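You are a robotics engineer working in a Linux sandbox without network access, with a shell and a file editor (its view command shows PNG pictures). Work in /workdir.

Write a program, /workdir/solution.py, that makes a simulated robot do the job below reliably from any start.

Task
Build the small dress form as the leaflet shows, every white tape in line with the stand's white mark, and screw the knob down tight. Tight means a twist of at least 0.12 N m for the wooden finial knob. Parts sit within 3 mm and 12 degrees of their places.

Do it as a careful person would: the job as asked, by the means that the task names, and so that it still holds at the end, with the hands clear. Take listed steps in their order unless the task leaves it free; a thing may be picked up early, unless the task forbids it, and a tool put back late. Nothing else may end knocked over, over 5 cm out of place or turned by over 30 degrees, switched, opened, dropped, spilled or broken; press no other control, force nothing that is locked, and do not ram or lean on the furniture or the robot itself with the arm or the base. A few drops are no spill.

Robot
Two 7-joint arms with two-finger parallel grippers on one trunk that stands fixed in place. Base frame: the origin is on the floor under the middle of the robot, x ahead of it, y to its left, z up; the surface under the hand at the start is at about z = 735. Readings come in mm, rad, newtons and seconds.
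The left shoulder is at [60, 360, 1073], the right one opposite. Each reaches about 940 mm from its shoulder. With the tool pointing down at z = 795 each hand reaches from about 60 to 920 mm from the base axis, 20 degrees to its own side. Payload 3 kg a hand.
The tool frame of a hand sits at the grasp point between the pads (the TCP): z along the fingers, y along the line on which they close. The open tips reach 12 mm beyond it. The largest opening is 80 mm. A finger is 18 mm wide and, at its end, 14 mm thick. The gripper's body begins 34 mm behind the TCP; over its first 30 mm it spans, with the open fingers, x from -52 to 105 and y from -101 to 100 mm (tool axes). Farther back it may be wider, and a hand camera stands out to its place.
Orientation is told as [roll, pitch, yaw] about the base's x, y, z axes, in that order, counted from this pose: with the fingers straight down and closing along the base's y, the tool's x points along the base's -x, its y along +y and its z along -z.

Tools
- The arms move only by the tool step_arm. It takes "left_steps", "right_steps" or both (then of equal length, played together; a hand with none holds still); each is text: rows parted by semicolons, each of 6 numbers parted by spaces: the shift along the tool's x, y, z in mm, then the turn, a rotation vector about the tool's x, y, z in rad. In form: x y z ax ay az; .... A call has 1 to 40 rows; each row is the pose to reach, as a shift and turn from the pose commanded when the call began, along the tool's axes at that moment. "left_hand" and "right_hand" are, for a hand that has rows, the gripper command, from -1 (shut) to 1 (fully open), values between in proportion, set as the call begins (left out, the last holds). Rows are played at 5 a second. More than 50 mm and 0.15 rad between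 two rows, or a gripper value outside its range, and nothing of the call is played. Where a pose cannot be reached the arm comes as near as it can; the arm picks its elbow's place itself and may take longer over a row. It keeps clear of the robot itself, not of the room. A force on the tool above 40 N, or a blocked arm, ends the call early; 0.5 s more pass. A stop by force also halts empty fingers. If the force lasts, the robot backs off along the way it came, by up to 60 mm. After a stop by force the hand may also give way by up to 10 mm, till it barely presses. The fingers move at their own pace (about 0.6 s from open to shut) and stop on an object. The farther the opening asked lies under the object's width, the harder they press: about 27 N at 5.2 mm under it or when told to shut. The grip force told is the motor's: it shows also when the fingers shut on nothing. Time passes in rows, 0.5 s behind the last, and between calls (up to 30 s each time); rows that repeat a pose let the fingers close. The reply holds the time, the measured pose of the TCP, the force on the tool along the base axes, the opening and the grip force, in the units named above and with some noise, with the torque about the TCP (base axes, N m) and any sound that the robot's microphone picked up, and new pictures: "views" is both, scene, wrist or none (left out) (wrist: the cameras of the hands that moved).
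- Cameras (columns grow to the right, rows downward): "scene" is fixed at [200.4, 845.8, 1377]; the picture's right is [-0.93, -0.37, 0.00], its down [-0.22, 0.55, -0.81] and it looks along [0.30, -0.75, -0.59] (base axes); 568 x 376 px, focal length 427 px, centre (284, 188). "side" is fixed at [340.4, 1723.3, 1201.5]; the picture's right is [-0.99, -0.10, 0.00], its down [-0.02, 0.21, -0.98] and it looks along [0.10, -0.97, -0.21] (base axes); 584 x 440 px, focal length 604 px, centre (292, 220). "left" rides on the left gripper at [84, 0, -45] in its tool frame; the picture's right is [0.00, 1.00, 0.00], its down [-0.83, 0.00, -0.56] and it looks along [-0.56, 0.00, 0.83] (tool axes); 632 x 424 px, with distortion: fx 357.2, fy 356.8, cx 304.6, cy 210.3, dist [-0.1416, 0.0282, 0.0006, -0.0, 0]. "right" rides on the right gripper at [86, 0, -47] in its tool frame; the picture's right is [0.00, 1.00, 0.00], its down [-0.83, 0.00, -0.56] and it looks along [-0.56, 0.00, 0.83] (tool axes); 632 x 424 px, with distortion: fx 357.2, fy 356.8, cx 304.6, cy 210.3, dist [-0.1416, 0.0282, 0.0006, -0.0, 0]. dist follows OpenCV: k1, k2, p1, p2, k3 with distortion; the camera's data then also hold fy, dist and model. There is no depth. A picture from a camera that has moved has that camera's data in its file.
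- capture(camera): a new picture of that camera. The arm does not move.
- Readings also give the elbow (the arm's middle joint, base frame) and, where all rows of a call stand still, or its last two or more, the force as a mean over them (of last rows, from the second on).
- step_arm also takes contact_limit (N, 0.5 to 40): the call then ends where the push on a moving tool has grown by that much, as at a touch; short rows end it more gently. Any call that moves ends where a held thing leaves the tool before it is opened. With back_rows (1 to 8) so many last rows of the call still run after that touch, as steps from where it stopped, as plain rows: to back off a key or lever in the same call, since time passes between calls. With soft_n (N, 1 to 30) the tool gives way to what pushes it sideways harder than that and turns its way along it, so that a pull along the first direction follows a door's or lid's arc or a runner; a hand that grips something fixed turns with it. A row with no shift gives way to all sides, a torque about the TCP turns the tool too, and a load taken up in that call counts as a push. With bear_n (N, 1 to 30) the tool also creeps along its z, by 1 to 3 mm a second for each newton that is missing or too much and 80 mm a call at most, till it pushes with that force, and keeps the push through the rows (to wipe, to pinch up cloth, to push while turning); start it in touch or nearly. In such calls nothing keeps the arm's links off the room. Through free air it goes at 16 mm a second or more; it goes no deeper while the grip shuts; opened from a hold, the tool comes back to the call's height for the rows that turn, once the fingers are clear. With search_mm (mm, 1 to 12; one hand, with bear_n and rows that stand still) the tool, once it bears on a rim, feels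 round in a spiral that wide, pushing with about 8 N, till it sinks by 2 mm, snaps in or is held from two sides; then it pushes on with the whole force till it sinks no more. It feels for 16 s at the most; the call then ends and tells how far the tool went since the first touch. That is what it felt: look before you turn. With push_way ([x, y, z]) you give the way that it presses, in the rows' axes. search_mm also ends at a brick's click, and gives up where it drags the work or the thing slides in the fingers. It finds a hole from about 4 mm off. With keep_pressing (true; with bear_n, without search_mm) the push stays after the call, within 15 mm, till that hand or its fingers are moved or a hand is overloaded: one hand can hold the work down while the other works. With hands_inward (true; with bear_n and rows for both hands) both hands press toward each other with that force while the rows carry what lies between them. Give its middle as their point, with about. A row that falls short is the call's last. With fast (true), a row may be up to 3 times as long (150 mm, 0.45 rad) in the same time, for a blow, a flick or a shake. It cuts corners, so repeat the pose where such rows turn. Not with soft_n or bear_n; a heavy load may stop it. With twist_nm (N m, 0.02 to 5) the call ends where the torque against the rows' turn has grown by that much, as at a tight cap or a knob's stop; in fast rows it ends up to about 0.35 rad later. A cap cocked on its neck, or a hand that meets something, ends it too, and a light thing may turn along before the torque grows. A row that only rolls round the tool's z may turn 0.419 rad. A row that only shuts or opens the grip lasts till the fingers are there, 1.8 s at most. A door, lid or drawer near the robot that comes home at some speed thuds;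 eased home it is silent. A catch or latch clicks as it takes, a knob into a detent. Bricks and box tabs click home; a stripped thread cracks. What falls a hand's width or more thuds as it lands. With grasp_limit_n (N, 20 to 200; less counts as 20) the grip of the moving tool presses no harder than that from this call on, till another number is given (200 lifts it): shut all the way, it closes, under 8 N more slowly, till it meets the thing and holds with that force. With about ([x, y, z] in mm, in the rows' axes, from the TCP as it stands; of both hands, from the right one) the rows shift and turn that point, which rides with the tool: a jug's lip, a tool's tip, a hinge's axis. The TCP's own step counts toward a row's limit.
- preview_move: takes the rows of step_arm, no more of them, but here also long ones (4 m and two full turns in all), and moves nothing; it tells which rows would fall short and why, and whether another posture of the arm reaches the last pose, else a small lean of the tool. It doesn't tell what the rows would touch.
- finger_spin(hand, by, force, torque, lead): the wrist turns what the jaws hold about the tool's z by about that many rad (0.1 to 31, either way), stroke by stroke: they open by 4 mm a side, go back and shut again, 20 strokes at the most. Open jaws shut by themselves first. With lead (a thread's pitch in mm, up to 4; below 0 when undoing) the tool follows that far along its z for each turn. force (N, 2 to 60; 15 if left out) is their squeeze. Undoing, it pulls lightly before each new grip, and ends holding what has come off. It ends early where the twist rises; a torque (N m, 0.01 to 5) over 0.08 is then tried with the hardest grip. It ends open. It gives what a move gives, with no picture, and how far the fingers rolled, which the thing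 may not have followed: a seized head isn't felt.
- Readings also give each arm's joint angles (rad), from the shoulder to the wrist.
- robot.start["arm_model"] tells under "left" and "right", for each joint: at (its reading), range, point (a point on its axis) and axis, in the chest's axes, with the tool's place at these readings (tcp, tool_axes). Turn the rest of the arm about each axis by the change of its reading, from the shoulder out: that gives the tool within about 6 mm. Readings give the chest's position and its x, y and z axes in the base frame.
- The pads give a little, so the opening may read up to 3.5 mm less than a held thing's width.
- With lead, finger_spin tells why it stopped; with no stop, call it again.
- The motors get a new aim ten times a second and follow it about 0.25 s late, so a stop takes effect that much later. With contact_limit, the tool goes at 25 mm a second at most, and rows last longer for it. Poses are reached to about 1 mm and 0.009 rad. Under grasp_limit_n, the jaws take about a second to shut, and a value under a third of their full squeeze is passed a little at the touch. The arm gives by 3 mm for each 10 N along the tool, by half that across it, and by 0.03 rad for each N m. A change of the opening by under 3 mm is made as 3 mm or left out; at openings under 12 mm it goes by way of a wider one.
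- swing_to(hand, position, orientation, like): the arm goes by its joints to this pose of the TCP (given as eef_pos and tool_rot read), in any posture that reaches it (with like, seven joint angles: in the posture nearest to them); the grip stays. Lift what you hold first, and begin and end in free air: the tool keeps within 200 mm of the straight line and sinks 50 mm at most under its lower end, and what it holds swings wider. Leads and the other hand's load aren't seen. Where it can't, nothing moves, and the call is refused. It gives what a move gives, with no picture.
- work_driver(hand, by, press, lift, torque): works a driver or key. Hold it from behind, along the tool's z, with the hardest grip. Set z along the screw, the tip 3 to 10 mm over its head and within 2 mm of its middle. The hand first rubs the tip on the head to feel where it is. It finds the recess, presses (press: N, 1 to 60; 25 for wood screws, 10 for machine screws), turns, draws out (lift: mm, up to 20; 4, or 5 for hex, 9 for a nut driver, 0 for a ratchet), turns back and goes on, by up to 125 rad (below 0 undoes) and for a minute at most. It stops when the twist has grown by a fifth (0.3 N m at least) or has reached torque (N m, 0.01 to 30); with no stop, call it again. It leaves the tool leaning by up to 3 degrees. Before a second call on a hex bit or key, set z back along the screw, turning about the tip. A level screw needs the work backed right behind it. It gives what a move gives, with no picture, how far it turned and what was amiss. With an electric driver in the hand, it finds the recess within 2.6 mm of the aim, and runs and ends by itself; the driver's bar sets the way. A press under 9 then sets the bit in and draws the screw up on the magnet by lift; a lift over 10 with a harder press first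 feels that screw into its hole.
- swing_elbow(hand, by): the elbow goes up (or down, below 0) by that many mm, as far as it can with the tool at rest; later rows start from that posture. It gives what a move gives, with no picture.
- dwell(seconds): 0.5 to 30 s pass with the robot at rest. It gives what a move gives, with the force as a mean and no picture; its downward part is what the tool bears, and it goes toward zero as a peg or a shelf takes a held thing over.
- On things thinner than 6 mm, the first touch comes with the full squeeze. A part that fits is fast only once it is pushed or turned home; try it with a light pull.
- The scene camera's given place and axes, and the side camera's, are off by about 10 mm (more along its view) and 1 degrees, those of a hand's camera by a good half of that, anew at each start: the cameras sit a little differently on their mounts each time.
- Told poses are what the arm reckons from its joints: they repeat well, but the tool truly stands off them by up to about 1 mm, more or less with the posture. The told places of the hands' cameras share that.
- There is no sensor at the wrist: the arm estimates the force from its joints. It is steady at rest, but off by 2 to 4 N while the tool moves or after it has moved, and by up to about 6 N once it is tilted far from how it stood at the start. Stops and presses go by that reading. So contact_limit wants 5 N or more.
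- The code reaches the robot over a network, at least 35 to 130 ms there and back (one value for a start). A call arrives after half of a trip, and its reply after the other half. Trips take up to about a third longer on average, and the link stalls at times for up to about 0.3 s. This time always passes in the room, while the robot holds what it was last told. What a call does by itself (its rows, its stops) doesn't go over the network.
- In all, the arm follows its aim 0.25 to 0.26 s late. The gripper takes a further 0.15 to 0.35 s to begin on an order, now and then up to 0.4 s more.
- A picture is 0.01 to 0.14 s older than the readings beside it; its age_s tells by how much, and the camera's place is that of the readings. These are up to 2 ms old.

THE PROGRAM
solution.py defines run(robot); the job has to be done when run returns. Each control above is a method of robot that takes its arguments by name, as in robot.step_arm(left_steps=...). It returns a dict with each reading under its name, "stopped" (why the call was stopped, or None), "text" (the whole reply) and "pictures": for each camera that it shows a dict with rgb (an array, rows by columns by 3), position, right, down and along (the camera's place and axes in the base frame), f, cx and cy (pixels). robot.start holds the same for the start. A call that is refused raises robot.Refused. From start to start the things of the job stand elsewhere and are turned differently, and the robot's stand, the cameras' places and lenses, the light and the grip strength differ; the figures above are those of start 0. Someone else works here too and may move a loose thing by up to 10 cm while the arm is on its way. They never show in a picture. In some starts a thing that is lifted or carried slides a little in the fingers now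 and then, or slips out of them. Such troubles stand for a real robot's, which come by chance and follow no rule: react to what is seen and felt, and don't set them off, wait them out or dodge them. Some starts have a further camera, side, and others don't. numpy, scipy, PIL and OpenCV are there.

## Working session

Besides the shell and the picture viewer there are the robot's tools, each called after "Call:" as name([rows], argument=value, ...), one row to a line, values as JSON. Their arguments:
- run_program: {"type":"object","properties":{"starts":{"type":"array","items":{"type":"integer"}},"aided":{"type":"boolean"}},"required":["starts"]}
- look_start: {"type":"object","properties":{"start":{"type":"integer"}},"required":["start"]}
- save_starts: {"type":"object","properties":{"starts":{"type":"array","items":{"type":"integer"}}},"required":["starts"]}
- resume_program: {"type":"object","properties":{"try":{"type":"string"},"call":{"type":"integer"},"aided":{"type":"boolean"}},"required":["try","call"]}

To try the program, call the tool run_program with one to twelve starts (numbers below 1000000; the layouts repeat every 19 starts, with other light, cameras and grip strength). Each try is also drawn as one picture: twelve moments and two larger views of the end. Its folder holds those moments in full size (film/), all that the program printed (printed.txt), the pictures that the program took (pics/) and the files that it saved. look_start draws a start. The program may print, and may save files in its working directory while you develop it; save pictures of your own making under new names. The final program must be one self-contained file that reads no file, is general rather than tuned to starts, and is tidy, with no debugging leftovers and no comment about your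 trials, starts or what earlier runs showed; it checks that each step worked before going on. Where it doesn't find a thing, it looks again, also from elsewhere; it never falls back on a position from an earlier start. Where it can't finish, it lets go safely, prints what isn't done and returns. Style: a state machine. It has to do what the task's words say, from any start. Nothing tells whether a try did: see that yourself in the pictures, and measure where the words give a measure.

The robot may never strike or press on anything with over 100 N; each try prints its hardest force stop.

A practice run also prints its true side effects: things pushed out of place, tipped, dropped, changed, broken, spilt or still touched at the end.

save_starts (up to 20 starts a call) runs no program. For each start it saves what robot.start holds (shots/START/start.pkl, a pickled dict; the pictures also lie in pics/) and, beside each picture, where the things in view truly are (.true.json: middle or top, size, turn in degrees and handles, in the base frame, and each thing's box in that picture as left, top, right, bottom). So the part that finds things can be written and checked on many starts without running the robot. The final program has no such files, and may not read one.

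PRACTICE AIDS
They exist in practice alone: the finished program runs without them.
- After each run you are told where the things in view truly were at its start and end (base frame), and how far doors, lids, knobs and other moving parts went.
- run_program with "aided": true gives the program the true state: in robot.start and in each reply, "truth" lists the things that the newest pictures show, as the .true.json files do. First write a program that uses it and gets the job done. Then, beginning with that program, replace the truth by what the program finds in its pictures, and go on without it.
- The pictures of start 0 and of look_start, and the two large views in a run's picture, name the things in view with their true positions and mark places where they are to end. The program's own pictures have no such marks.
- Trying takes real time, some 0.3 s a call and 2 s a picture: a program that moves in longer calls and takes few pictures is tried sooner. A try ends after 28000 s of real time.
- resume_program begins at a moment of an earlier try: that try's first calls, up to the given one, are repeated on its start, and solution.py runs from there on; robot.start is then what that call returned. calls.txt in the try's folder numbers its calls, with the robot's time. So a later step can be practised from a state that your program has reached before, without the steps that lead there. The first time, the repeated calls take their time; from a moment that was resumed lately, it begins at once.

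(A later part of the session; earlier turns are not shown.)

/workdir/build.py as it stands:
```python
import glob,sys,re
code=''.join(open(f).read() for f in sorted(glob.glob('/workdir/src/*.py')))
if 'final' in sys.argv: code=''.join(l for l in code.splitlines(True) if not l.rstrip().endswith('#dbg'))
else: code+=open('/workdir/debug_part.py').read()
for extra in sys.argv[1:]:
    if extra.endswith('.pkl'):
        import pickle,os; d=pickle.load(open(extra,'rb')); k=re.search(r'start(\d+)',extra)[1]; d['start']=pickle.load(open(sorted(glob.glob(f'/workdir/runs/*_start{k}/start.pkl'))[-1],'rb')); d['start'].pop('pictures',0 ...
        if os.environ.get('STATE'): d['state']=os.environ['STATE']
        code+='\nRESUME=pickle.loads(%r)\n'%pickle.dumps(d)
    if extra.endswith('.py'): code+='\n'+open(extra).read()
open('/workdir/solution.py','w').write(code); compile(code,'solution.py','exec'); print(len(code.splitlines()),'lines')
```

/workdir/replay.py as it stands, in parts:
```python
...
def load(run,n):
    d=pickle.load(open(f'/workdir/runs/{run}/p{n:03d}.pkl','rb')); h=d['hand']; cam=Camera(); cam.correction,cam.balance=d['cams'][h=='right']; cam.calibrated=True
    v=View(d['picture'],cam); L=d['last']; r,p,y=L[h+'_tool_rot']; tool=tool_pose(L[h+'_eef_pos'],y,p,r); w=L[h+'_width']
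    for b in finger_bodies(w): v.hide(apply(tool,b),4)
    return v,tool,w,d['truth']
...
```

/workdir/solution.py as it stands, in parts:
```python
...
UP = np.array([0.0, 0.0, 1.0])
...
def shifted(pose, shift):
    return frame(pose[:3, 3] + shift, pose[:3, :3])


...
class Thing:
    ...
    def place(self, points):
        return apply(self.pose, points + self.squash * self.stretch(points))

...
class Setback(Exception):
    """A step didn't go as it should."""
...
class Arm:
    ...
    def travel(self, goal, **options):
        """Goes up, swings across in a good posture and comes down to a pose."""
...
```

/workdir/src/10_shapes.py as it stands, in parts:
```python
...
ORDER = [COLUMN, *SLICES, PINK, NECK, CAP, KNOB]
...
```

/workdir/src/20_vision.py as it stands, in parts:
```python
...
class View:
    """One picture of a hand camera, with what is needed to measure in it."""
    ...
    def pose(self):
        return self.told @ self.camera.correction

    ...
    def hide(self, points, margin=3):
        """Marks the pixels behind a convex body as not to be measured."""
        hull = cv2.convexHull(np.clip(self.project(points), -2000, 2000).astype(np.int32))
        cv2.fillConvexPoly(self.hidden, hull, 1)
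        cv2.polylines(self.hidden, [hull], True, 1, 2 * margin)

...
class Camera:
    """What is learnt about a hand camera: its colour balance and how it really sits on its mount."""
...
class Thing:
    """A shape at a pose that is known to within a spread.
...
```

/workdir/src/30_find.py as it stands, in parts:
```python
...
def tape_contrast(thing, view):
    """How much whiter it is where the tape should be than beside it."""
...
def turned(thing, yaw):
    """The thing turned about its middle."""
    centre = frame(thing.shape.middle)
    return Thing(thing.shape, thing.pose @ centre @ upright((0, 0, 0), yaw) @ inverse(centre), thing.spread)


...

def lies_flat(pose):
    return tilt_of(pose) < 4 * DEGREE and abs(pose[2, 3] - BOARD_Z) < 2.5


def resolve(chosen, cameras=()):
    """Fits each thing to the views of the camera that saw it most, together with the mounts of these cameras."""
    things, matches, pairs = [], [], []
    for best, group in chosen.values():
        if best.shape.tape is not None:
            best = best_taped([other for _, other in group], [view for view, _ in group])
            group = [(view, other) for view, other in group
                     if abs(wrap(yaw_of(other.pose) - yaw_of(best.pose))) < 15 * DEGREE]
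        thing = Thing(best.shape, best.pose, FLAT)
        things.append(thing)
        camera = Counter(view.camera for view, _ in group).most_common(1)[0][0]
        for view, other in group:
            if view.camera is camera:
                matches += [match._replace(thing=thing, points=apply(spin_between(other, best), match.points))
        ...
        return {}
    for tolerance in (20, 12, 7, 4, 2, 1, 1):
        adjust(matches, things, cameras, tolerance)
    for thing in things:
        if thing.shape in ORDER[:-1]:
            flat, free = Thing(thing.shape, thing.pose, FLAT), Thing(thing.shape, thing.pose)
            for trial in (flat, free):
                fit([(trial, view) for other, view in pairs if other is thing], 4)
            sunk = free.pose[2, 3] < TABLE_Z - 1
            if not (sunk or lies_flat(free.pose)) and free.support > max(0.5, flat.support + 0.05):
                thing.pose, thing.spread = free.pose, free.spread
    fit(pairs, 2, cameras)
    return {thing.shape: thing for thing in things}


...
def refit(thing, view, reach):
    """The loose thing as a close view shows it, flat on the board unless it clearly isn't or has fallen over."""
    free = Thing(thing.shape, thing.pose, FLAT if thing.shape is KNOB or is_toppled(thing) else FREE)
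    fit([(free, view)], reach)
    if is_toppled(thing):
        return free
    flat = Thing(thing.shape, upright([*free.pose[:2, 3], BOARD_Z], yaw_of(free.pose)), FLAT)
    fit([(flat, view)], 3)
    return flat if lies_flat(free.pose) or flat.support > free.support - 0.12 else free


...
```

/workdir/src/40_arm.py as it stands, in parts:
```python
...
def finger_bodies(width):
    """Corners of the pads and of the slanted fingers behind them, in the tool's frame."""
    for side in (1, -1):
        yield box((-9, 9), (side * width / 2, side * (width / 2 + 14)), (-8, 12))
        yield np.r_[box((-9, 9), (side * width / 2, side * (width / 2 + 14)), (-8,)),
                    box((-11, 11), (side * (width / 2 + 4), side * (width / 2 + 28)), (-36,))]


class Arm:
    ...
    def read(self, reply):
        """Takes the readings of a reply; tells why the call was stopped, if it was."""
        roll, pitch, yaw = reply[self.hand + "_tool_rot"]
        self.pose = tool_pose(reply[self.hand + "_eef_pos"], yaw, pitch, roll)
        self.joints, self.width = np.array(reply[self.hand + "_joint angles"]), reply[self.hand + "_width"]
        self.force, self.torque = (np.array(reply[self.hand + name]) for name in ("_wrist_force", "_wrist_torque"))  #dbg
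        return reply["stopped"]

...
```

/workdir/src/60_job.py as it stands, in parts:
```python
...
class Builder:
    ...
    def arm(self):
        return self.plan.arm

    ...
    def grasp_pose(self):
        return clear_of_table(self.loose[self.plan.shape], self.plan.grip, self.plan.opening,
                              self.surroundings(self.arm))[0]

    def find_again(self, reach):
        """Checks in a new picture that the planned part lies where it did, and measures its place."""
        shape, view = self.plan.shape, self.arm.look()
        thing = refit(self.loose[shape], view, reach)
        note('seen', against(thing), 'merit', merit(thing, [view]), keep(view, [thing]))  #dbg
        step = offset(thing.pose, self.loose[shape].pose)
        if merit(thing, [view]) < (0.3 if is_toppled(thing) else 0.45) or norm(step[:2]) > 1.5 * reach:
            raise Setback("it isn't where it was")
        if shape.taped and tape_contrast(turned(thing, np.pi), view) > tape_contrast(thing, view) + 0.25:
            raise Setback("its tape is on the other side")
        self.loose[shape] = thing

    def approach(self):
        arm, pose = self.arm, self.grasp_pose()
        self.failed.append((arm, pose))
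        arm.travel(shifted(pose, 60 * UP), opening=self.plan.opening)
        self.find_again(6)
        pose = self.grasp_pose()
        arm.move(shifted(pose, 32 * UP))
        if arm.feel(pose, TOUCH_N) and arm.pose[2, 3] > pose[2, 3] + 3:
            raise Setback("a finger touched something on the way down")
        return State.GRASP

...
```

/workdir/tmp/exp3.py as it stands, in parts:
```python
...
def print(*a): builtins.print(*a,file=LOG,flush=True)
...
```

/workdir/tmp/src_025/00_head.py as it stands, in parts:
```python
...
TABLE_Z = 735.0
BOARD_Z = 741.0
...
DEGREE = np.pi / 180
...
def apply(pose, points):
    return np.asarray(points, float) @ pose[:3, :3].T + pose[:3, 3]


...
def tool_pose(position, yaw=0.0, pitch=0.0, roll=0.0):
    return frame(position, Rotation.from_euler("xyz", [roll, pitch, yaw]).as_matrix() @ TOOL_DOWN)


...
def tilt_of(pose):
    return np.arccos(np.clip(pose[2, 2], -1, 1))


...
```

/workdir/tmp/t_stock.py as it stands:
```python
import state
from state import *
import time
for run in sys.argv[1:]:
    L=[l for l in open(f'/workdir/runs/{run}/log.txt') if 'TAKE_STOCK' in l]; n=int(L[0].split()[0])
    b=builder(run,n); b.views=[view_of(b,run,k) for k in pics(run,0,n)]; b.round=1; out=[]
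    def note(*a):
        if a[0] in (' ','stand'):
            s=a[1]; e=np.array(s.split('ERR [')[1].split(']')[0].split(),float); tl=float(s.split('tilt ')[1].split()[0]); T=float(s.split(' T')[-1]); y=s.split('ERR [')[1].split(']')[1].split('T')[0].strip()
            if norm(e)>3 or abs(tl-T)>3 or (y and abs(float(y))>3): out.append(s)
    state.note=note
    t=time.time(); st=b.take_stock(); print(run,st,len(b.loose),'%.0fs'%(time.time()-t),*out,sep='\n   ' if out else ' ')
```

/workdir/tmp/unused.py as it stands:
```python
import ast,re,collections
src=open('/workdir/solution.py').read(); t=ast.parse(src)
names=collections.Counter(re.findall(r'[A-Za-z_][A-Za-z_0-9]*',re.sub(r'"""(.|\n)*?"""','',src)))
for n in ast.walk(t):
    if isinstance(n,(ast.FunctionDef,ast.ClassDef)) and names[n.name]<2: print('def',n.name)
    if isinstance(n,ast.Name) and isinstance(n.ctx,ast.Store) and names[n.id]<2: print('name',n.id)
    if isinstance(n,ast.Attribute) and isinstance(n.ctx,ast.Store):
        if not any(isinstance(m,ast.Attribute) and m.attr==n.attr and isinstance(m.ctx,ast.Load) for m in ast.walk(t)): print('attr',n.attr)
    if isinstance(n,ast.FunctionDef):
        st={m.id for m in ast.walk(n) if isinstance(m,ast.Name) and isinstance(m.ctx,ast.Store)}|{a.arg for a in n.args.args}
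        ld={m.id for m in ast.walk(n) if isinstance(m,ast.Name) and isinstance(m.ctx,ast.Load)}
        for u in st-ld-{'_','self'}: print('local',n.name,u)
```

```bash
cd /workdir && grep -v swing runs/046_start134/log.txt | awk '/seat orange/{f=1} f' | head -75 | cut -c1-170; grep -E "red slice" runs/046_start134/log.txt | head -3 | cut -c1-170; grep -c clings runs/046*/log.txt
```

```text
221  389  409 seat orange slice [-0.0 -0.2 0.2 0.1 0.0 0.3] merit 0.80 k221_orangeslice.jpg
221  389  409 PLAN_NEXT
221  389  411 plan right neck cap False 44.00 [321.0 358.1 754.5 -0.0 0.0 -90.4]
221  389  411 APPROACH
224  396  415 seen neck cap [321.7 357.2 746.5] yaw 0 tilt 0 s0.65 ERR [0.7 0.2 0.5]  T0 merit 0.65 k224_neckcap.jpg
226  400  417 GRASP
227  400  417 between 0.72 [0.2 0.3 -0.5 -0.1 -0.4 -0.1] k227_neckcap.jpg
228  403  420 width 30.70 [0.5 -1.9 3.0]
229  405  421 SET_ASIDE
232  414  430    ! step_arm stopped in row 12 (right hand): the force on the tool changed by as much as was asked; the commanded pose now lies on the row's line, as far a
235  417  432 seen neck cap [548.8 -201.0 746.5] yaw 171 tilt 0 s0.66 ERR [0.8 1.0 0.5]  T0 merit 0.66 k235_neckcap.jpg
237  421  434 PLAN_NEXT
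237  421  434 RECOVER
239  424  436 LOOK_ROUND
257  453  456 TAKE_STOCK
257  453  457 stand stand [328.9 39.2 750.1] yaw 179 tilt 0 s0.84 ERR [-0.1 0.2] 0.0 T0
257  453  457 seat red slice [-0.1 -0.2 -0.6 0.0 -0.1 -0.3] merit 0.07 k257_redslice.jpg
257  453  459   neck cap [548.8 -201.7 746.6] yaw 0 tilt 0 s0.94 ERR [0.8 0.3 0.6]  T0
257  453  459   pink slice [574.4 -52.7 752.0] yaw 40 tilt 0 s0.97 ERR [0.4 0.3 -0.0] 0.1 T0
257  453  459   neck [343.1 -326.1 749.0] yaw -0 tilt 0 s0.92 ERR [0.1 -0.1 0.0]  T0
257  453  459   knob [269.1 -294.7 756.5] yaw 1 tilt 0 s0.96 ERR [0.1 0.3 0.5]  T0
257  453  459   red slice [324.1 462.1 745.4] yaw -137 tilt 4 s0.98 ERR [-1.9 1.1 -5.6] -0.7 T0
257  453  459 PLAN_NEXT
257  453  463 RECOVER
259  461  465 LOOK_ROUND
277  488  484 TAKE_STOCK
277  488  485 stand stand [329.0 38.9 750.1] yaw 179 tilt 0 s0.83 ERR [-0.0 -0.1] 0.0 T0
277  488  485 seat red slice [-0.1 -0.0 -1.6 0.0 -0.1 -0.5] merit 0.08 k277_redslice.jpg
277  488  487   neck cap [548.8 -201.7 746.6] yaw 0 tilt 0 s0.92 ERR [0.8 0.3 0.6]  T0
277  488  487   pink slice [574.3 -52.8 752.1] yaw 40 tilt 0 s0.98 ERR [0.3 0.2 0.1] 0.1 T0
277  488  487   knob [269.5 -294.9 756.5] yaw 1 tilt 0 s0.90 ERR [0.5 0.1 0.5]  T0
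277  488  487   red slice [325.5 459.9 751.0] yaw -136 tilt 0 s0.93 ERR [-0.5 -1.1 -0.0] 0.1 T0
277  488  487   neck [343.3 -326.4 749.0] yaw 0 tilt 0 s0.91 ERR [0.3 -0.4 0.0]  T0
277  488  487 PLAN_NEXT
277  488  490 plan left red slice True 65.10 [329.8 464.0 754.5 0.0 14.0 44.1]
277  488  490 APPROACH
280  500  496 seen red slice [325.6 460.4 751.0] yaw -136 tilt 0 s0.95 ERR [-0.4 -0.6 0.0] 0.0 T0 merit 0.95 k280_redslice.jpg
282  503  498 GRASP
283  503  499 between 0.93 [-0.2 0.2 -0.4 -0.5 0.1 -0.5] k283_redslice.jpg
284  506  503 width 40.90 [0.2 0.4 0.6]
285  509  505 ALIGN
288  513  509 held red slice [328.8 43.8 1025.3] yaw 178 tilt 1 s0.87 ERR [-0.2 -0.2 0.3] 0.0 T0 slid [0.2 0.3 -0.2 -0.9 0.0 0.8] 40.90 k288_redslice.jpg
288  513  509 stand stand [328.5 38.7 750.0] yaw 178 tilt 0 s0.81 ERR [-0.5 -0.3] -0.6 T0 mark 0.73 k288_stand.jpg
288  513  509 miss [-0.2 -0.1 -18.3 -0.6 0.0 0.4]
288  513  509 THREAD
290  516  513 thread [0.0 -0.3 -0.2 0.1 -0.0 0.1] [0.3 1.1 1.7]
291  516  514 still red slice [328.5 43.1 986.8] yaw 178 tilt 1 s0.95 ERR [-0.5 -0.9 0.8] -1.2 T1 [0.2 -0.1 0.0 -0.8 0.1 0.6] depth 20.22 k291_redslice.jpg
291  516  514 LET_GO
295  520  518 INSPECT
297  524  521 seat red slice [-0.1 0.2 -0.1 0.5 0.3 0.0] merit 0.80 k297_redslice.jpg
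297  524  521 PLAN_NEXT
297  524  521 plan right pink slice True 58.20 [578.9 -48.9 754.6 -0.0 0.0 40.1]
297  524  521 APPROACH
300  529  525 seen pink slice [574.6 -52.4 752.1] yaw 40 tilt 0 s0.98 ERR [0.6 0.6 0.1] 0.2 T0 merit 0.98 k300_pinkslice.jpg
302  533  526 GRASP
303  533  527 between 0.90 [0.3 -0.1 -0.7 0.0 0.2 -0.1] k303_pinkslice.jpg
304  536  529 width 33.20 [0.8 0.8 -0.1]
305  539  531 ALIGN
308  543  535 held pink slice [330.6 39.5 1025.5] yaw 179 tilt 2 s0.97 ERR [0.6 -0.5 0.5] 1.3 T2 slid [1.5 0.6 -0.2 2.0 -0.8 -0.8] 33.20 k308_pinkslice.jpg
308  543  535 stand stand [329.9 38.9 750.0] yaw 179 tilt 0 s0.79 ERR [0.9 -0.1] -0.1 T0 mark 0.64 k308_stand.jpg
308  543  535 miss [-0.7 1.0 -17.7 -1.9 -0.9 -0.4]
308  543  535 THREAD
310  547  539 thread [-0.0 -0.5 1.3 0.1 -0.3 -0.1] [-1.4 -0.1 2.7]
311  547  540 still pink slice [330.0 40.0 989.3] yaw 179 tilt 1 s0.94 ERR [1.0 0.0 0.3] 1.1 T1 [0.1 -0.3 -0.0 0.7 0.1 -0.2] depth 18.68 k311_pinkslice.jpg
311  547  540 LET_GO
315  551  545 INSPECT
317  554  547 seat pink slice [-0.2 0.7 1.6 -0.2 0.2 -0.0] merit 0.79 k317_pinkslice.jpg
317  554  547 PLAN_NEXT
317  554  549 plan right neck True 38.00 [343.3 -326.4 754.5 -0.0 14.0 0.1]
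317  554  549 APPROACH
320  560  553 seen neck [344.3 -325.3 749.0] yaw 0 tilt 0 s0.94 ERR [1.3 0.7 0.0]  T0 merit 0.94 k320_neck.jpg
322  564  554 GRASP
323  564  555 between 0.84 [0.8 0.1 -0.7 -0.0 -0.0 -0.0] k323_neck.jpg
324  567  561 width 19.20 [-1.0 2.1 2.9]
325  570  564 ALIGN
 49   86  138   red slice [324.1 461.9 746.0] yaw -137 tilt 4 s0.98 ERR [-1.9 0.9 -5.0] -0.7 T0
257  453  457 seat red slice [-0.1 -0.2 -0.6 0.0 -0.1 -0.3] merit 0.07 k257_redslice.jpg
257  453  459   red slice [324.1 462.1 745.4] yaw -137 tilt 4 s0.98 ERR [-1.9 1.1 -5.6] -0.7 T0
runs/046_start134/log.txt:0
runs/046_start135/log.txt:0
runs/046_start136/log.txt:0
runs/046_start137/log.txt:0
runs/046_start138/log.txt:0
runs/046_start139/log.txt:0
runs/046_start140/log.txt:0
runs/046_start141/log.txt:0
```

```bash
cd /workdir && grep -E "pink slice" runs/046_start138/log.txt | head -4 | cut -c1-170; grep -E "yellow slice" runs/046_start13[479]/log.txt | grep -E "  yellow|seen" | cut -c1-170; python - <<'EOF'
p='src/30_find.py'; s=open(p).read()
s=s.replace('''            sunk = free.pose[2, 3] < TABLE_Z - 1
            if not (sunk or lies_flat(free.pose)) and free.support > max(0.5, flat.support + 0.05):
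''','''            propped = tilt_of(free.pose) > 6 * DEGREE or free.pose[2, 3] > BOARD_Z + 4
            if propped and free.support > max(0.5, flat.support + 0.05):
''')
s=s.replace('''def lies_flat(pose):
    return tilt_of(pose) < 4 * DEGREE and abs(pose[2, 3] - BOARD_Z) < 2.5


''','')
s=s.replace('''    return flat if lies_flat(free.pose) or flat.support > free.support - 0.12 else free
''','''    lies_flat = tilt_of(free.pose) < 4 * DEGREE and abs(free.pose[2, 3] - BOARD_Z) < 2.5
    return flat if lies_flat or flat.support > free.support - 0.12 else free
''')
s=s.replace('''    """Fits each thing to the views of the camera that saw it most, together with the mounts of these cameras."""
''','''    """Fits each thing to the views of the camera that saw it most, together with the mounts of these cameras.

    A slight tilt or drop can't be told from so far off, so things count as flat on the board unless clearly propped up.
    """
''')
open(p,'w').write(s)
EOF
grep -n lies_flat src/*.py; cd tmp; export OMP_NUM_THREADS=1 OPENBLAS_NUM_THREADS=1; timeout 550 python t_stock.py 046_start13{4,7,8,9} 041_start130 2>&1 | cut -c1-160
```

```text
 50   89  160   pink slice [638.4 -372.5 746.5] yaw 111 tilt 2 s0.98 ERR [-0.6 -0.5 0.5] 0.6 T0
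244  411  437 plan right pink slice True 58.20 [636.3 -367.0 749.2 0.8 -1.8 110.6]
247  416  440 seen pink slice [639.7 -371.5 746.4] yaw 111 tilt 0 s0.90 ERR [0.7 0.5 0.4] 0.5 T0 merit 0.90 k247_pinkslice.jpg
255  429  450 held pink slice [470.7 107.6 1026.3] yaw 76 tilt 1 s0.64 ERR [0.7 0.6 0.3] 1.6 T3 slid [-0.0 -0.2 -0.5 0.6 0.1 -0.6] 31.10 k255_pinkslice.jpg
runs/046_start134/log.txt: 49   86  138   yellow slice [395.8 -405.3 750.1] yaw 141 tilt 10 s0.97 ERR [0.8 -0.3 0.1] 0.1 T11
runs/046_start134/log.txt:184  335  360 seen yellow slice [396.1 -405.2 750.7] yaw 141 tilt 10 s0.94 ERR [1.1 -0.2 0.7] -0.4 T11 merit 0.94 k184_yellowslice.jpg
runs/046_start137/log.txt: 48   86  111   yellow slice [426.4 -465.7 748.2] yaw -59 tilt 7 s0.98 ERR [-1.6 1.3 -0.8] 0.5 T8
runs/046_start137/log.txt:150  264  285 seen yellow slice [427.3 -465.4 748.4] yaw -60 tilt 8 s0.99 ERR [-0.7 1.6 -0.6] -0.8 T8 merit 0.99 k150_yellowslice.jpg
runs/046_start139/log.txt: 50   88  156   yellow slice [448.8 -506.2 750.2] yaw -133 tilt 7 s0.91 ERR [0.8 -0.2 0.2] -1.8 T9
runs/046_start139/log.txt:166  313  351   yellow slice [448.4 -507.2 751.0] yaw -135 tilt 0 s0.87 ERR [0.4 -1.2 1.0] -2.8 T9
runs/046_start139/log.txt:210  386  408 seen yellow slice [447.7 -506.8 750.7] yaw -132 tilt 9 s1.00 ERR [-0.3 -0.8 0.7] 0.1 T9 merit 1.00 k210_yellowslice.jpg
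src/30_find.py:316:    lies_flat = tilt_of(free.pose) < 4 * DEGREE and abs(free.pose[2, 3] - BOARD_Z) < 2.5
src/30_find.py:317:    return flat if lies_flat or flat.support > free.support - 0.12 else free
046_start134 State.PLAN_NEXT 12 14s
046_start137 State.PLAN_NEXT 12 15s
046_start138
   State.PLAN_NEXT
   12
   13s
   pink slice [637.7 -371.3 751.9] yaw 111 tilt 0 s0.76 ERR [-1.3 0.7 5.9] 0.7 T0
046_start139 State.PLAN_NEXT 12 15s
041_start130 State.PLAN_NEXT 12 14s
```

```bash
cd /workdir && grep -v swing runs/046_start141/log.txt | awk '/seat red/{f=1} f' | head -42 | cut -c1-190; python tmp/margins.py '046*' 2>&1 | tail -30
```

```text
226  395  416 seat red slice [0.4 -0.3 -0.3 -0.2 0.4 -0.1] merit 0.84 k226_redslice.jpg
226  395  416 PLAN_NEXT
226  395  416 plan right pink slice True 58.20 [566.9 -414.1 754.6 0.0 -0.0 71.7]
226  395  416 APPROACH
229  399  418 seen pink slice [565.2 -418.9 752.1] yaw 72 tilt 0 s0.95 ERR [2.2 0.1 0.1] -0.2 T0 merit 0.95 k229_pinkslice.jpg
231  402  420 GRASP
232  402  421 between 0.93 [0.7 0.4 -0.7 0.0 0.1 -0.4] k232_pinkslice.jpg
233  406  426 width 33.50 [0.1 0.4 1.4]
234  409  428 ALIGN
235  411  430 RECOVER
238  418  433 LOOK_ROUND
257  450  453 TAKE_STOCK
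257  450  454 stand stand [465.0 -77.2 750.1] yaw -25 tilt 0 s0.83 ERR [1.0 -0.2] 0.2 T0
257  450  454 seat pink slice [0.1 -0.1 -5.8 0.2 0.2 -0.1] merit 0.11 k257_pinkslice.jpg
257  450  456   knob [426.2 -182.5 756.5] yaw 0 tilt 0 s0.98 ERR [1.2 -0.5 0.5]  T0
257  450  456   pink slice [542.5 -229.0 752.0] yaw 17 tilt 0 s0.98 ERR [1.5 0.0 0.0] -0.5 T0
257  450  456   neck cap [446.8 -239.4 746.6] yaw -0 tilt 0 s0.90 ERR [1.8 -0.4 0.6]  T0
257  450  456   neck [581.2 -555.5 749.0] yaw -0 tilt 0 s0.83 ERR [2.2 -0.5 0.0]  T0
258  454  458 PLAN_NEXT
258  454  459 plan right pink slice True 58.20 [548.2 -227.2 754.5 0.0 0.0 17.5]
258  454  459 APPROACH
261  460  463 seen pink slice [542.7 -228.4 752.1] yaw 18 tilt 0 s0.97 ERR [1.7 0.6 0.1] -0.3 T0 merit 0.97 k261_pinkslice.jpg
263  464  464 GRASP
264  464  465 between 0.87 [0.4 -0.1 -0.7 0.1 0.2 -0.2] k264_pinkslice.jpg
265  468  467 width 32.90 [-0.3 -0.4 1.1]
266  470  469 ALIGN
269  474  472 held pink slice [465.4 -79.2 1026.6] yaw -26 tilt 1 s0.87 ERR [1.4 -0.2 0.6] -0.5 T1 slid [-0.8 -0.3 -0.3 -0.2 -0.4 0.6] 32.90 k269_pinkslice.jpg
269  474  472 stand stand [465.5 -76.8 750.0] yaw -24 tilt 0 s0.74 ERR [1.5 0.2] 0.6 T0 mark 0.76 k269_stand.jpg
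269  474  472 miss [-0.5 1.1 -18.7 0.1 0.5 1.1]
269  474  472 THREAD
271  478  475 thread [-0.2 -0.3 0.1 0.2 0.0 0.2] [1.4 -0.7 -0.4]
272  478  476 still pink slice [465.0 -78.4 988.0] yaw -25 tilt 0 s0.95 ERR [1.0 -0.4 0.0] -0.5 T1 [-0.3 0.3 0.1 -0.3 -0.1 0.3] depth 19.97 k272_pinkslice.jpg
272  478  476 LET_GO
276  481  481 INSPECT
278  486  484 seat pink slice [-0.2 -0.3 0.9 -0.0 0.0 -0.3] merit 0.78 k278_pinkslice.jpg
278  486  484 PLAN_NEXT
278  486  485 plan right neck True 38.00 [581.2 -555.5 754.5 0.0 0.0 59.8]
278  486  485 APPROACH
281  491  488 seen neck [581.2 -554.6 749.1] yaw 0 tilt 0 s0.86 ERR [2.2 0.4 0.1]  T0 merit 0.86 k281_neck.jpg
283  495  489 GRASP
284  495  490 between 0.87 [0.7 -0.0 -0.9 0.0 0.0 -0.0] k284_neck.jpg
285  498  492 width 19.40 [1.3 0.1 0.1]
046_start134 seen 0.65(neck) betw 0.71(nec) held 0.75(green) stand 0.69(94) still 0.62(green) seat 0.64(neck) knob 0.87(384)
     98:step_arm None ['heard: thud'] | 116:step_arm None ['heard: thud'] | 136:step_arm None ['heard: thud'] | 156:step_arm None ['heard: thud'] | 176:step_arm None ['heard: thud'] | hold right [-0.2 1.0 -0.0] [0.2 -1.0 -0.0] | waist 50.50 [-0.5 0.6 -3.0]
046_start135 seen 0.01(neck) betw 0.52(nec) held 0.76(green) stand 0.76(337) still 0.76(neck) seat 0.61(blue) knob 0.80(357)
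     97:step_arm None ['heard: thud'] | 115:step_arm None ['heard: thud'] | 135:step_arm None ['heard: thud'] | 155:step_arm None ['heard: thud'] | hold left [1.0 0.0 -0.0] [0.0 1.0 -0.0] | waist 50.50 [1.7 -2.6 -2.1]
046_start136 seen 0.64(neck) betw 0.68(nec) held 0.71(neck) stand 0.68(220) still 0.76(orange) seat 0.61(teal) knob 0.81(298)
     66:step_arm None ['heard: thud'] | 84:step_arm None ['heard: thud'] | 104:step_arm None ['heard: thud'] | 124:step_arm None ['heard: thud'] | 144:step_arm None ['heard: thud'] | hold right [-0.3 1.0 -0.0] [-0.0 -1.0 -0.0] | waist 52.00 [3.9 -1.0 -0.5]
046_start137 seen 0.70(neck) betw 0.78(nec) held 0.53(column) stand 0.73(398) still 0.39(column) seat 0.68(neck) knob 0.65(343)
     64:step_arm None ['heard: thud'] | 82:step_arm None ['heard: thud'] | 102:step_arm None ['heard: thud'] | 122:step_arm None ['heard: thud'] | 142:step_arm None ['heard: thud'] | hold left [1.0 -0.2 -0.0] [-0.0 -1.0 -0.0] | waist 51.80 [-1.2 1.6 3.5]
046_start138 seen 0.77(blue) betw 0.65(nec) held 0.64(pink) stand 0.65(445) still 0.58(pink) seat 0.58(neck) knob 0.78(337)
     99:step_arm None ['heard: thud'] | 117:step_arm None ['heard: thud'] | 137:step_arm None ['heard: thud'] | 157:step_arm None ['heard: thud'] | hold right [1.0 -0.0 -0.0] [0.2 -1.0 -0.0] | waist 51.00 [0.7 2.5 1.8]
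046_start139 seen 0.06(teal) betw 0.73(kno) held 0.77(neck) stand 0.66(466) still 0.74(teal) seat 0.64(neck) knob 0.55(354)
     98:step_arm None ['heard: thud'] | 116:step_arm None ['heard: thud'] | 136:step_arm None ['heard: thud'] | 182:step_arm None ['heard: thud'] | 202:step_arm None ['heard: thud'] | hold left [1.0 -0.0 -0.0] [0.0 1.0 -0.0] | waist 50.80 [-0.5 -3.4 0.8]
046_start140 seen 0.72(neck) betw 0.73(nec) held 0.77(orange) stand 0.77(404) still 0.70(green) seat 0.65(neck) knob 0.75(345)
     66:step_arm None ['heard: thud'] | 84:step_arm None ['heard: thud'] | 104:step_arm None ['heard: thud'] | 124:step_arm None ['heard: thud'] | 144:step_arm None ['heard: thud'] | 164:step_arm None ['heard: thud'] | hold right [-0.0 1.0 -0.0] [-0.0 -1.0 -0.0] | waist 55.00 [-1.9 0.4 1.9]
046_start141 seen 0.65(neck) betw 0.72(nec) held 0.72(yellow) stand 0.62(327) still 0.73(yellow) seat 0.63(neck) knob 0.86(347)
     83:step_arm None ['heard: thud'] | 101:step_arm None ['heard: thud'] | 121:step_arm None ['heard: thud'] | 141:step_arm None ['heard: thud'] | 235:swing_to stopped (right hand): the held thing left the tool; the commanded pose is now the measured one ['hear | hold left [-0.4 -0.9 -0.0] [-0.0 -1.0 -0.0] | waist 50.40 [5.4 2.2 1.1]
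```

```bash
cd /workdir && for d in runs/0*; do n=$(grep -c "left the tool" $d/printed.txt 2>/dev/null); m=$(grep -c "not in the fingers" $d/printed.txt 2>/dev/null); if [ "${n:-0}" != 0 -o "${m:-0}" != 0 ]; then echo "$d: $(grep -E 'left the tool|not in the fingers' $d/printed.txt | cut -d: -f1 | tr '\n' ',') => $(tail -1 $d/printed.txt | cut -c1-90)"; fi; done; ls runs | wc -l; grep -l "is built" runs/*/printed.txt | wc -l; grep -h "Not done" runs/*/printed.txt | cut -c1-120
```

```text
runs/023_start10: column,column, => The dress form is built.
runs/023_start14: column,column, => Not done, as the column isn't between the fingers. Not in place: column, purple slice, blu
runs/023_start9: column,column, => Not done, as the red slice isn't where it was. Not in place: column, purple slice, blue sl
runs/025_start14: blue slice,neck,Couldn't take the hands away,Not done, as the left arm didn't get where it should, => Not done, as the left arm didn't get where it should: stopped (left hand): the held thing 
runs/029_start14: pink slice, => The dress form is built.
runs/029_start26: neck, => The dress form is built.
runs/030_start20: pink slice, => The dress form is built.
runs/030_start22: green slice, => The dress form is built.
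runs/030_start33: blue slice,neck, => The dress form is built.
runs/031_start30: neck cap, => The dress form is built.
runs/034_start101: neck cap, => The dress form is built.
runs/034_start102: blue slice, => The dress form is built.
runs/036_start111: column, => | [('turned', 0), ('wooden', 71)] {'column': 1}
runs/037_start116: yellow slice, => The dress form is built.
runs/037_start119: column,neck cap, => The dress form is built.
runs/039_start124: column, => Not done, as the column is nowhere to be seen. Not in place: column, purple slice, blue sl
runs/040_start125: column, => | [('turned', 0), ('wooden', 0)] {'knob': 1, 'column': 1}
runs/041_start129: neck, => The dress form is built.
runs/046_start141: pink slice, => The dress form is built.
139
77
Not done: the right arm didn't get there: stopped in row 3 (right hand): the arm was blocked (forearm on something outsi
Not done: the neck is nowhere to be seen. Still off the stand: neck, neck cap, knob
Not done, as the column isn't between the fingers. Not in place: column, purple slice, blue slice, teal slice, green sli
Not done, as the red slice isn't where it was. Not in place: column, purple slice, blue slice, teal slice, green slice, 
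Not done, as the left arm didn't get where it should: stopped (left hand): the held thing left the tool; the commanded p
Not done, as there is no room to set it down. Not in place: column, purple slice, blue slice, teal slice, green slice, y
Not done, as the left arm didn't get where it should: out of reach. Not in place: column, purple slice, blue slice, teal
Not done, as it isn't where it was. Not in place: column, purple slice, blue slice, teal slice, green slice, yellow slic
Not done, as it isn't where it was. Not in place: column, purple slice, blue slice, teal slice, green slice, yellow slic
Not done, as the column is nowhere to be seen. Not in place: column, purple slice, blue slice, teal slice, green slice, 
Not done, as the yellow slice is nowhere to be seen. Not in place: yellow slice, orange slice, red slice, pink slice, ne
```

```bash
cd /workdir/tmp && cat > t_tape.py <<'EOF'
import sys,glob,pickle,os
exec(''.join(open(f).read() for f in sorted(glob.glob('/workdir/src/*.py'))))
note=lambda *a:None
SH={s.name:s for s in ORDER}
from collections import defaultdict
res=defaultdict(list)
for run in sorted(sum((glob.glob('/workdir/runs/'+p) for p in sys.argv[1:]),[])):
    states=[pickle.load(open(f,'rb')) for f in sorted(glob.glob(run+'/s[0-9]*.pkl'))]
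    for b in states:
        if b['state']=='GRASP' and SH[b['plan'][1]].taped:
            name=b['plan'][1]; pose=[e[1] for e in b['loose'] if e[0]==name][0]
            p=pickle.load(open(run+'/p%03d.pkl'%(b['n']-2),'rb')); hand=p['hand']; cam=Camera(); cam.correction,cam.balance=p['cams'][hand=='right']
            r,pi,y=p['last'][hand+'_tool_rot']; tool=tool_pose(p['last'][hand+'_eef_pos'],y,pi,r)
            view=View(p['picture'],cam)
            for body in finger_bodies(p['last'][hand+'_width']): view.hide(apply(tool,body),4)
            t=Thing(SH[name],pose)
            res[name].append((tape_contrast(t,view),tape_contrast(turned(t,np.pi),view),run[-12:],b['n']-2,b['plan'][4]))
for k,v in res.items():
    v.sort(); print(k,len(v),[(round(x[0],2),x[2],x[3],x[4]) for x in v[:3]],'median %.2f'%v[len(v)//2][0],'other side max %.2f'%max(x[1] for x in v))
EOF
export OMP_NUM_THREADS=1 OPENBLAS_NUM_THREADS=1; timeout 500 python t_tape.py '046*' '041*' '037*' '036*' '040*' '039*' '03[0-4]*'
```

```text
purple slice 51 [(0.63, '041_start126', 70, True), (0.63, '/030_start31', 70, True), (0.63, '041_start131', 88, True)] median 0.69 other side max 0.06
green slice 80 [(0.51, '/031_start32', 53, False), (0.51, '34_start1001', 53, False), (0.52, '046_start138', 53, False)] median 0.67 other side max 0.06
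blue slice 51 [(0.58, '037_start119', 152, True), (0.63, '041_start129', 115, True), (0.64, '/030_start31', 88, True)] median 0.69 other side max 0.05
teal slice 52 [(0.67, '041_start131', 124, True), (0.67, '041_start133', 106, True), (0.67, '/031_start32', 123, True)] median 0.73 other side max 0.08
yellow slice 52 [(0.64, '036_start111', 70, False), (0.65, '/030_start31', 142, True), (0.65, '039_start113', 115, False)] median 0.72 other side max 0.05
orange slice 47 [(0.66, '/030_start29', 200, True), (0.67, '/031_start21', 198, True), (0.68, '046_start140', 172, True)] median 0.72 other side max 0.08
red slice 57 [(0.66, '037_start119', 69, False), (0.66, '/030_start24', 69, False), (0.66, '/031_start36', 197, True)] median 0.72 other side max 0.04
pink slice 57 [(0.33, '/030_start24', 229, True), (0.33, '/031_start25', 230, True), (0.33, '/031_start43', 228, True)] median 0.35 other side max 0.03
```

```bash
cd /workdir && python - <<'EOF'
p='src/60_job.py'; s=open(p).read()
s=s.replace('''        if shape.taped and tape_contrast(turned(thing, np.pi), view) > tape_contrast(thing, view) + 0.25:
            raise Setback("its tape is on the other side")
        self.loose[shape] = thing
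''','''        self.loose[shape] = thing
        return view
''')
s=s.replace('''        """Checks in a new picture that the planned part lies where it did, and measures its place."""''','''        """Checks that the planned part lies where it did and measures its place; returns the picture."""''')
s=s.replace('''        arm, pose = self.arm, self.grasp_pose()
        self.failed.append((arm, pose))
        arm.travel(shifted(pose, 60 * UP), opening=self.plan.opening)
        self.find_again(6)
''','''        arm, shape, pose = self.arm, self.plan.shape, self.grasp_pose()
        self.failed.append((arm, pose))
        arm.travel(shifted(pose, 60 * UP), opening=self.plan.opening)
        view = self.find_again(6)
        if shape.taped and self.plan.direct and tape_contrast(self.loose[shape], view) < 0.15:
            raise Setback("its tape doesn't show on top, at the front")
''')
open(p,'w').write(s)
EOF
python build.py final; awk 'length>120 {print FILENAME": "FNR}' solution.py; python tmp/unused.py | grep -v "^def"; python -m pyflakes solution.py 2>&1 | head; grep -n -i -E "#dbg|note\(|truth|pickle|open\(|trial|start [0-9]" solution.py; cp solution.py tmp/final_v2.py
```

```text
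1841 lines
python3.13: No module named pyflakes
748:            for trial in (flat, free):
749:                fit([(trial, view) for other, view in pairs if other is thing], 4)
```

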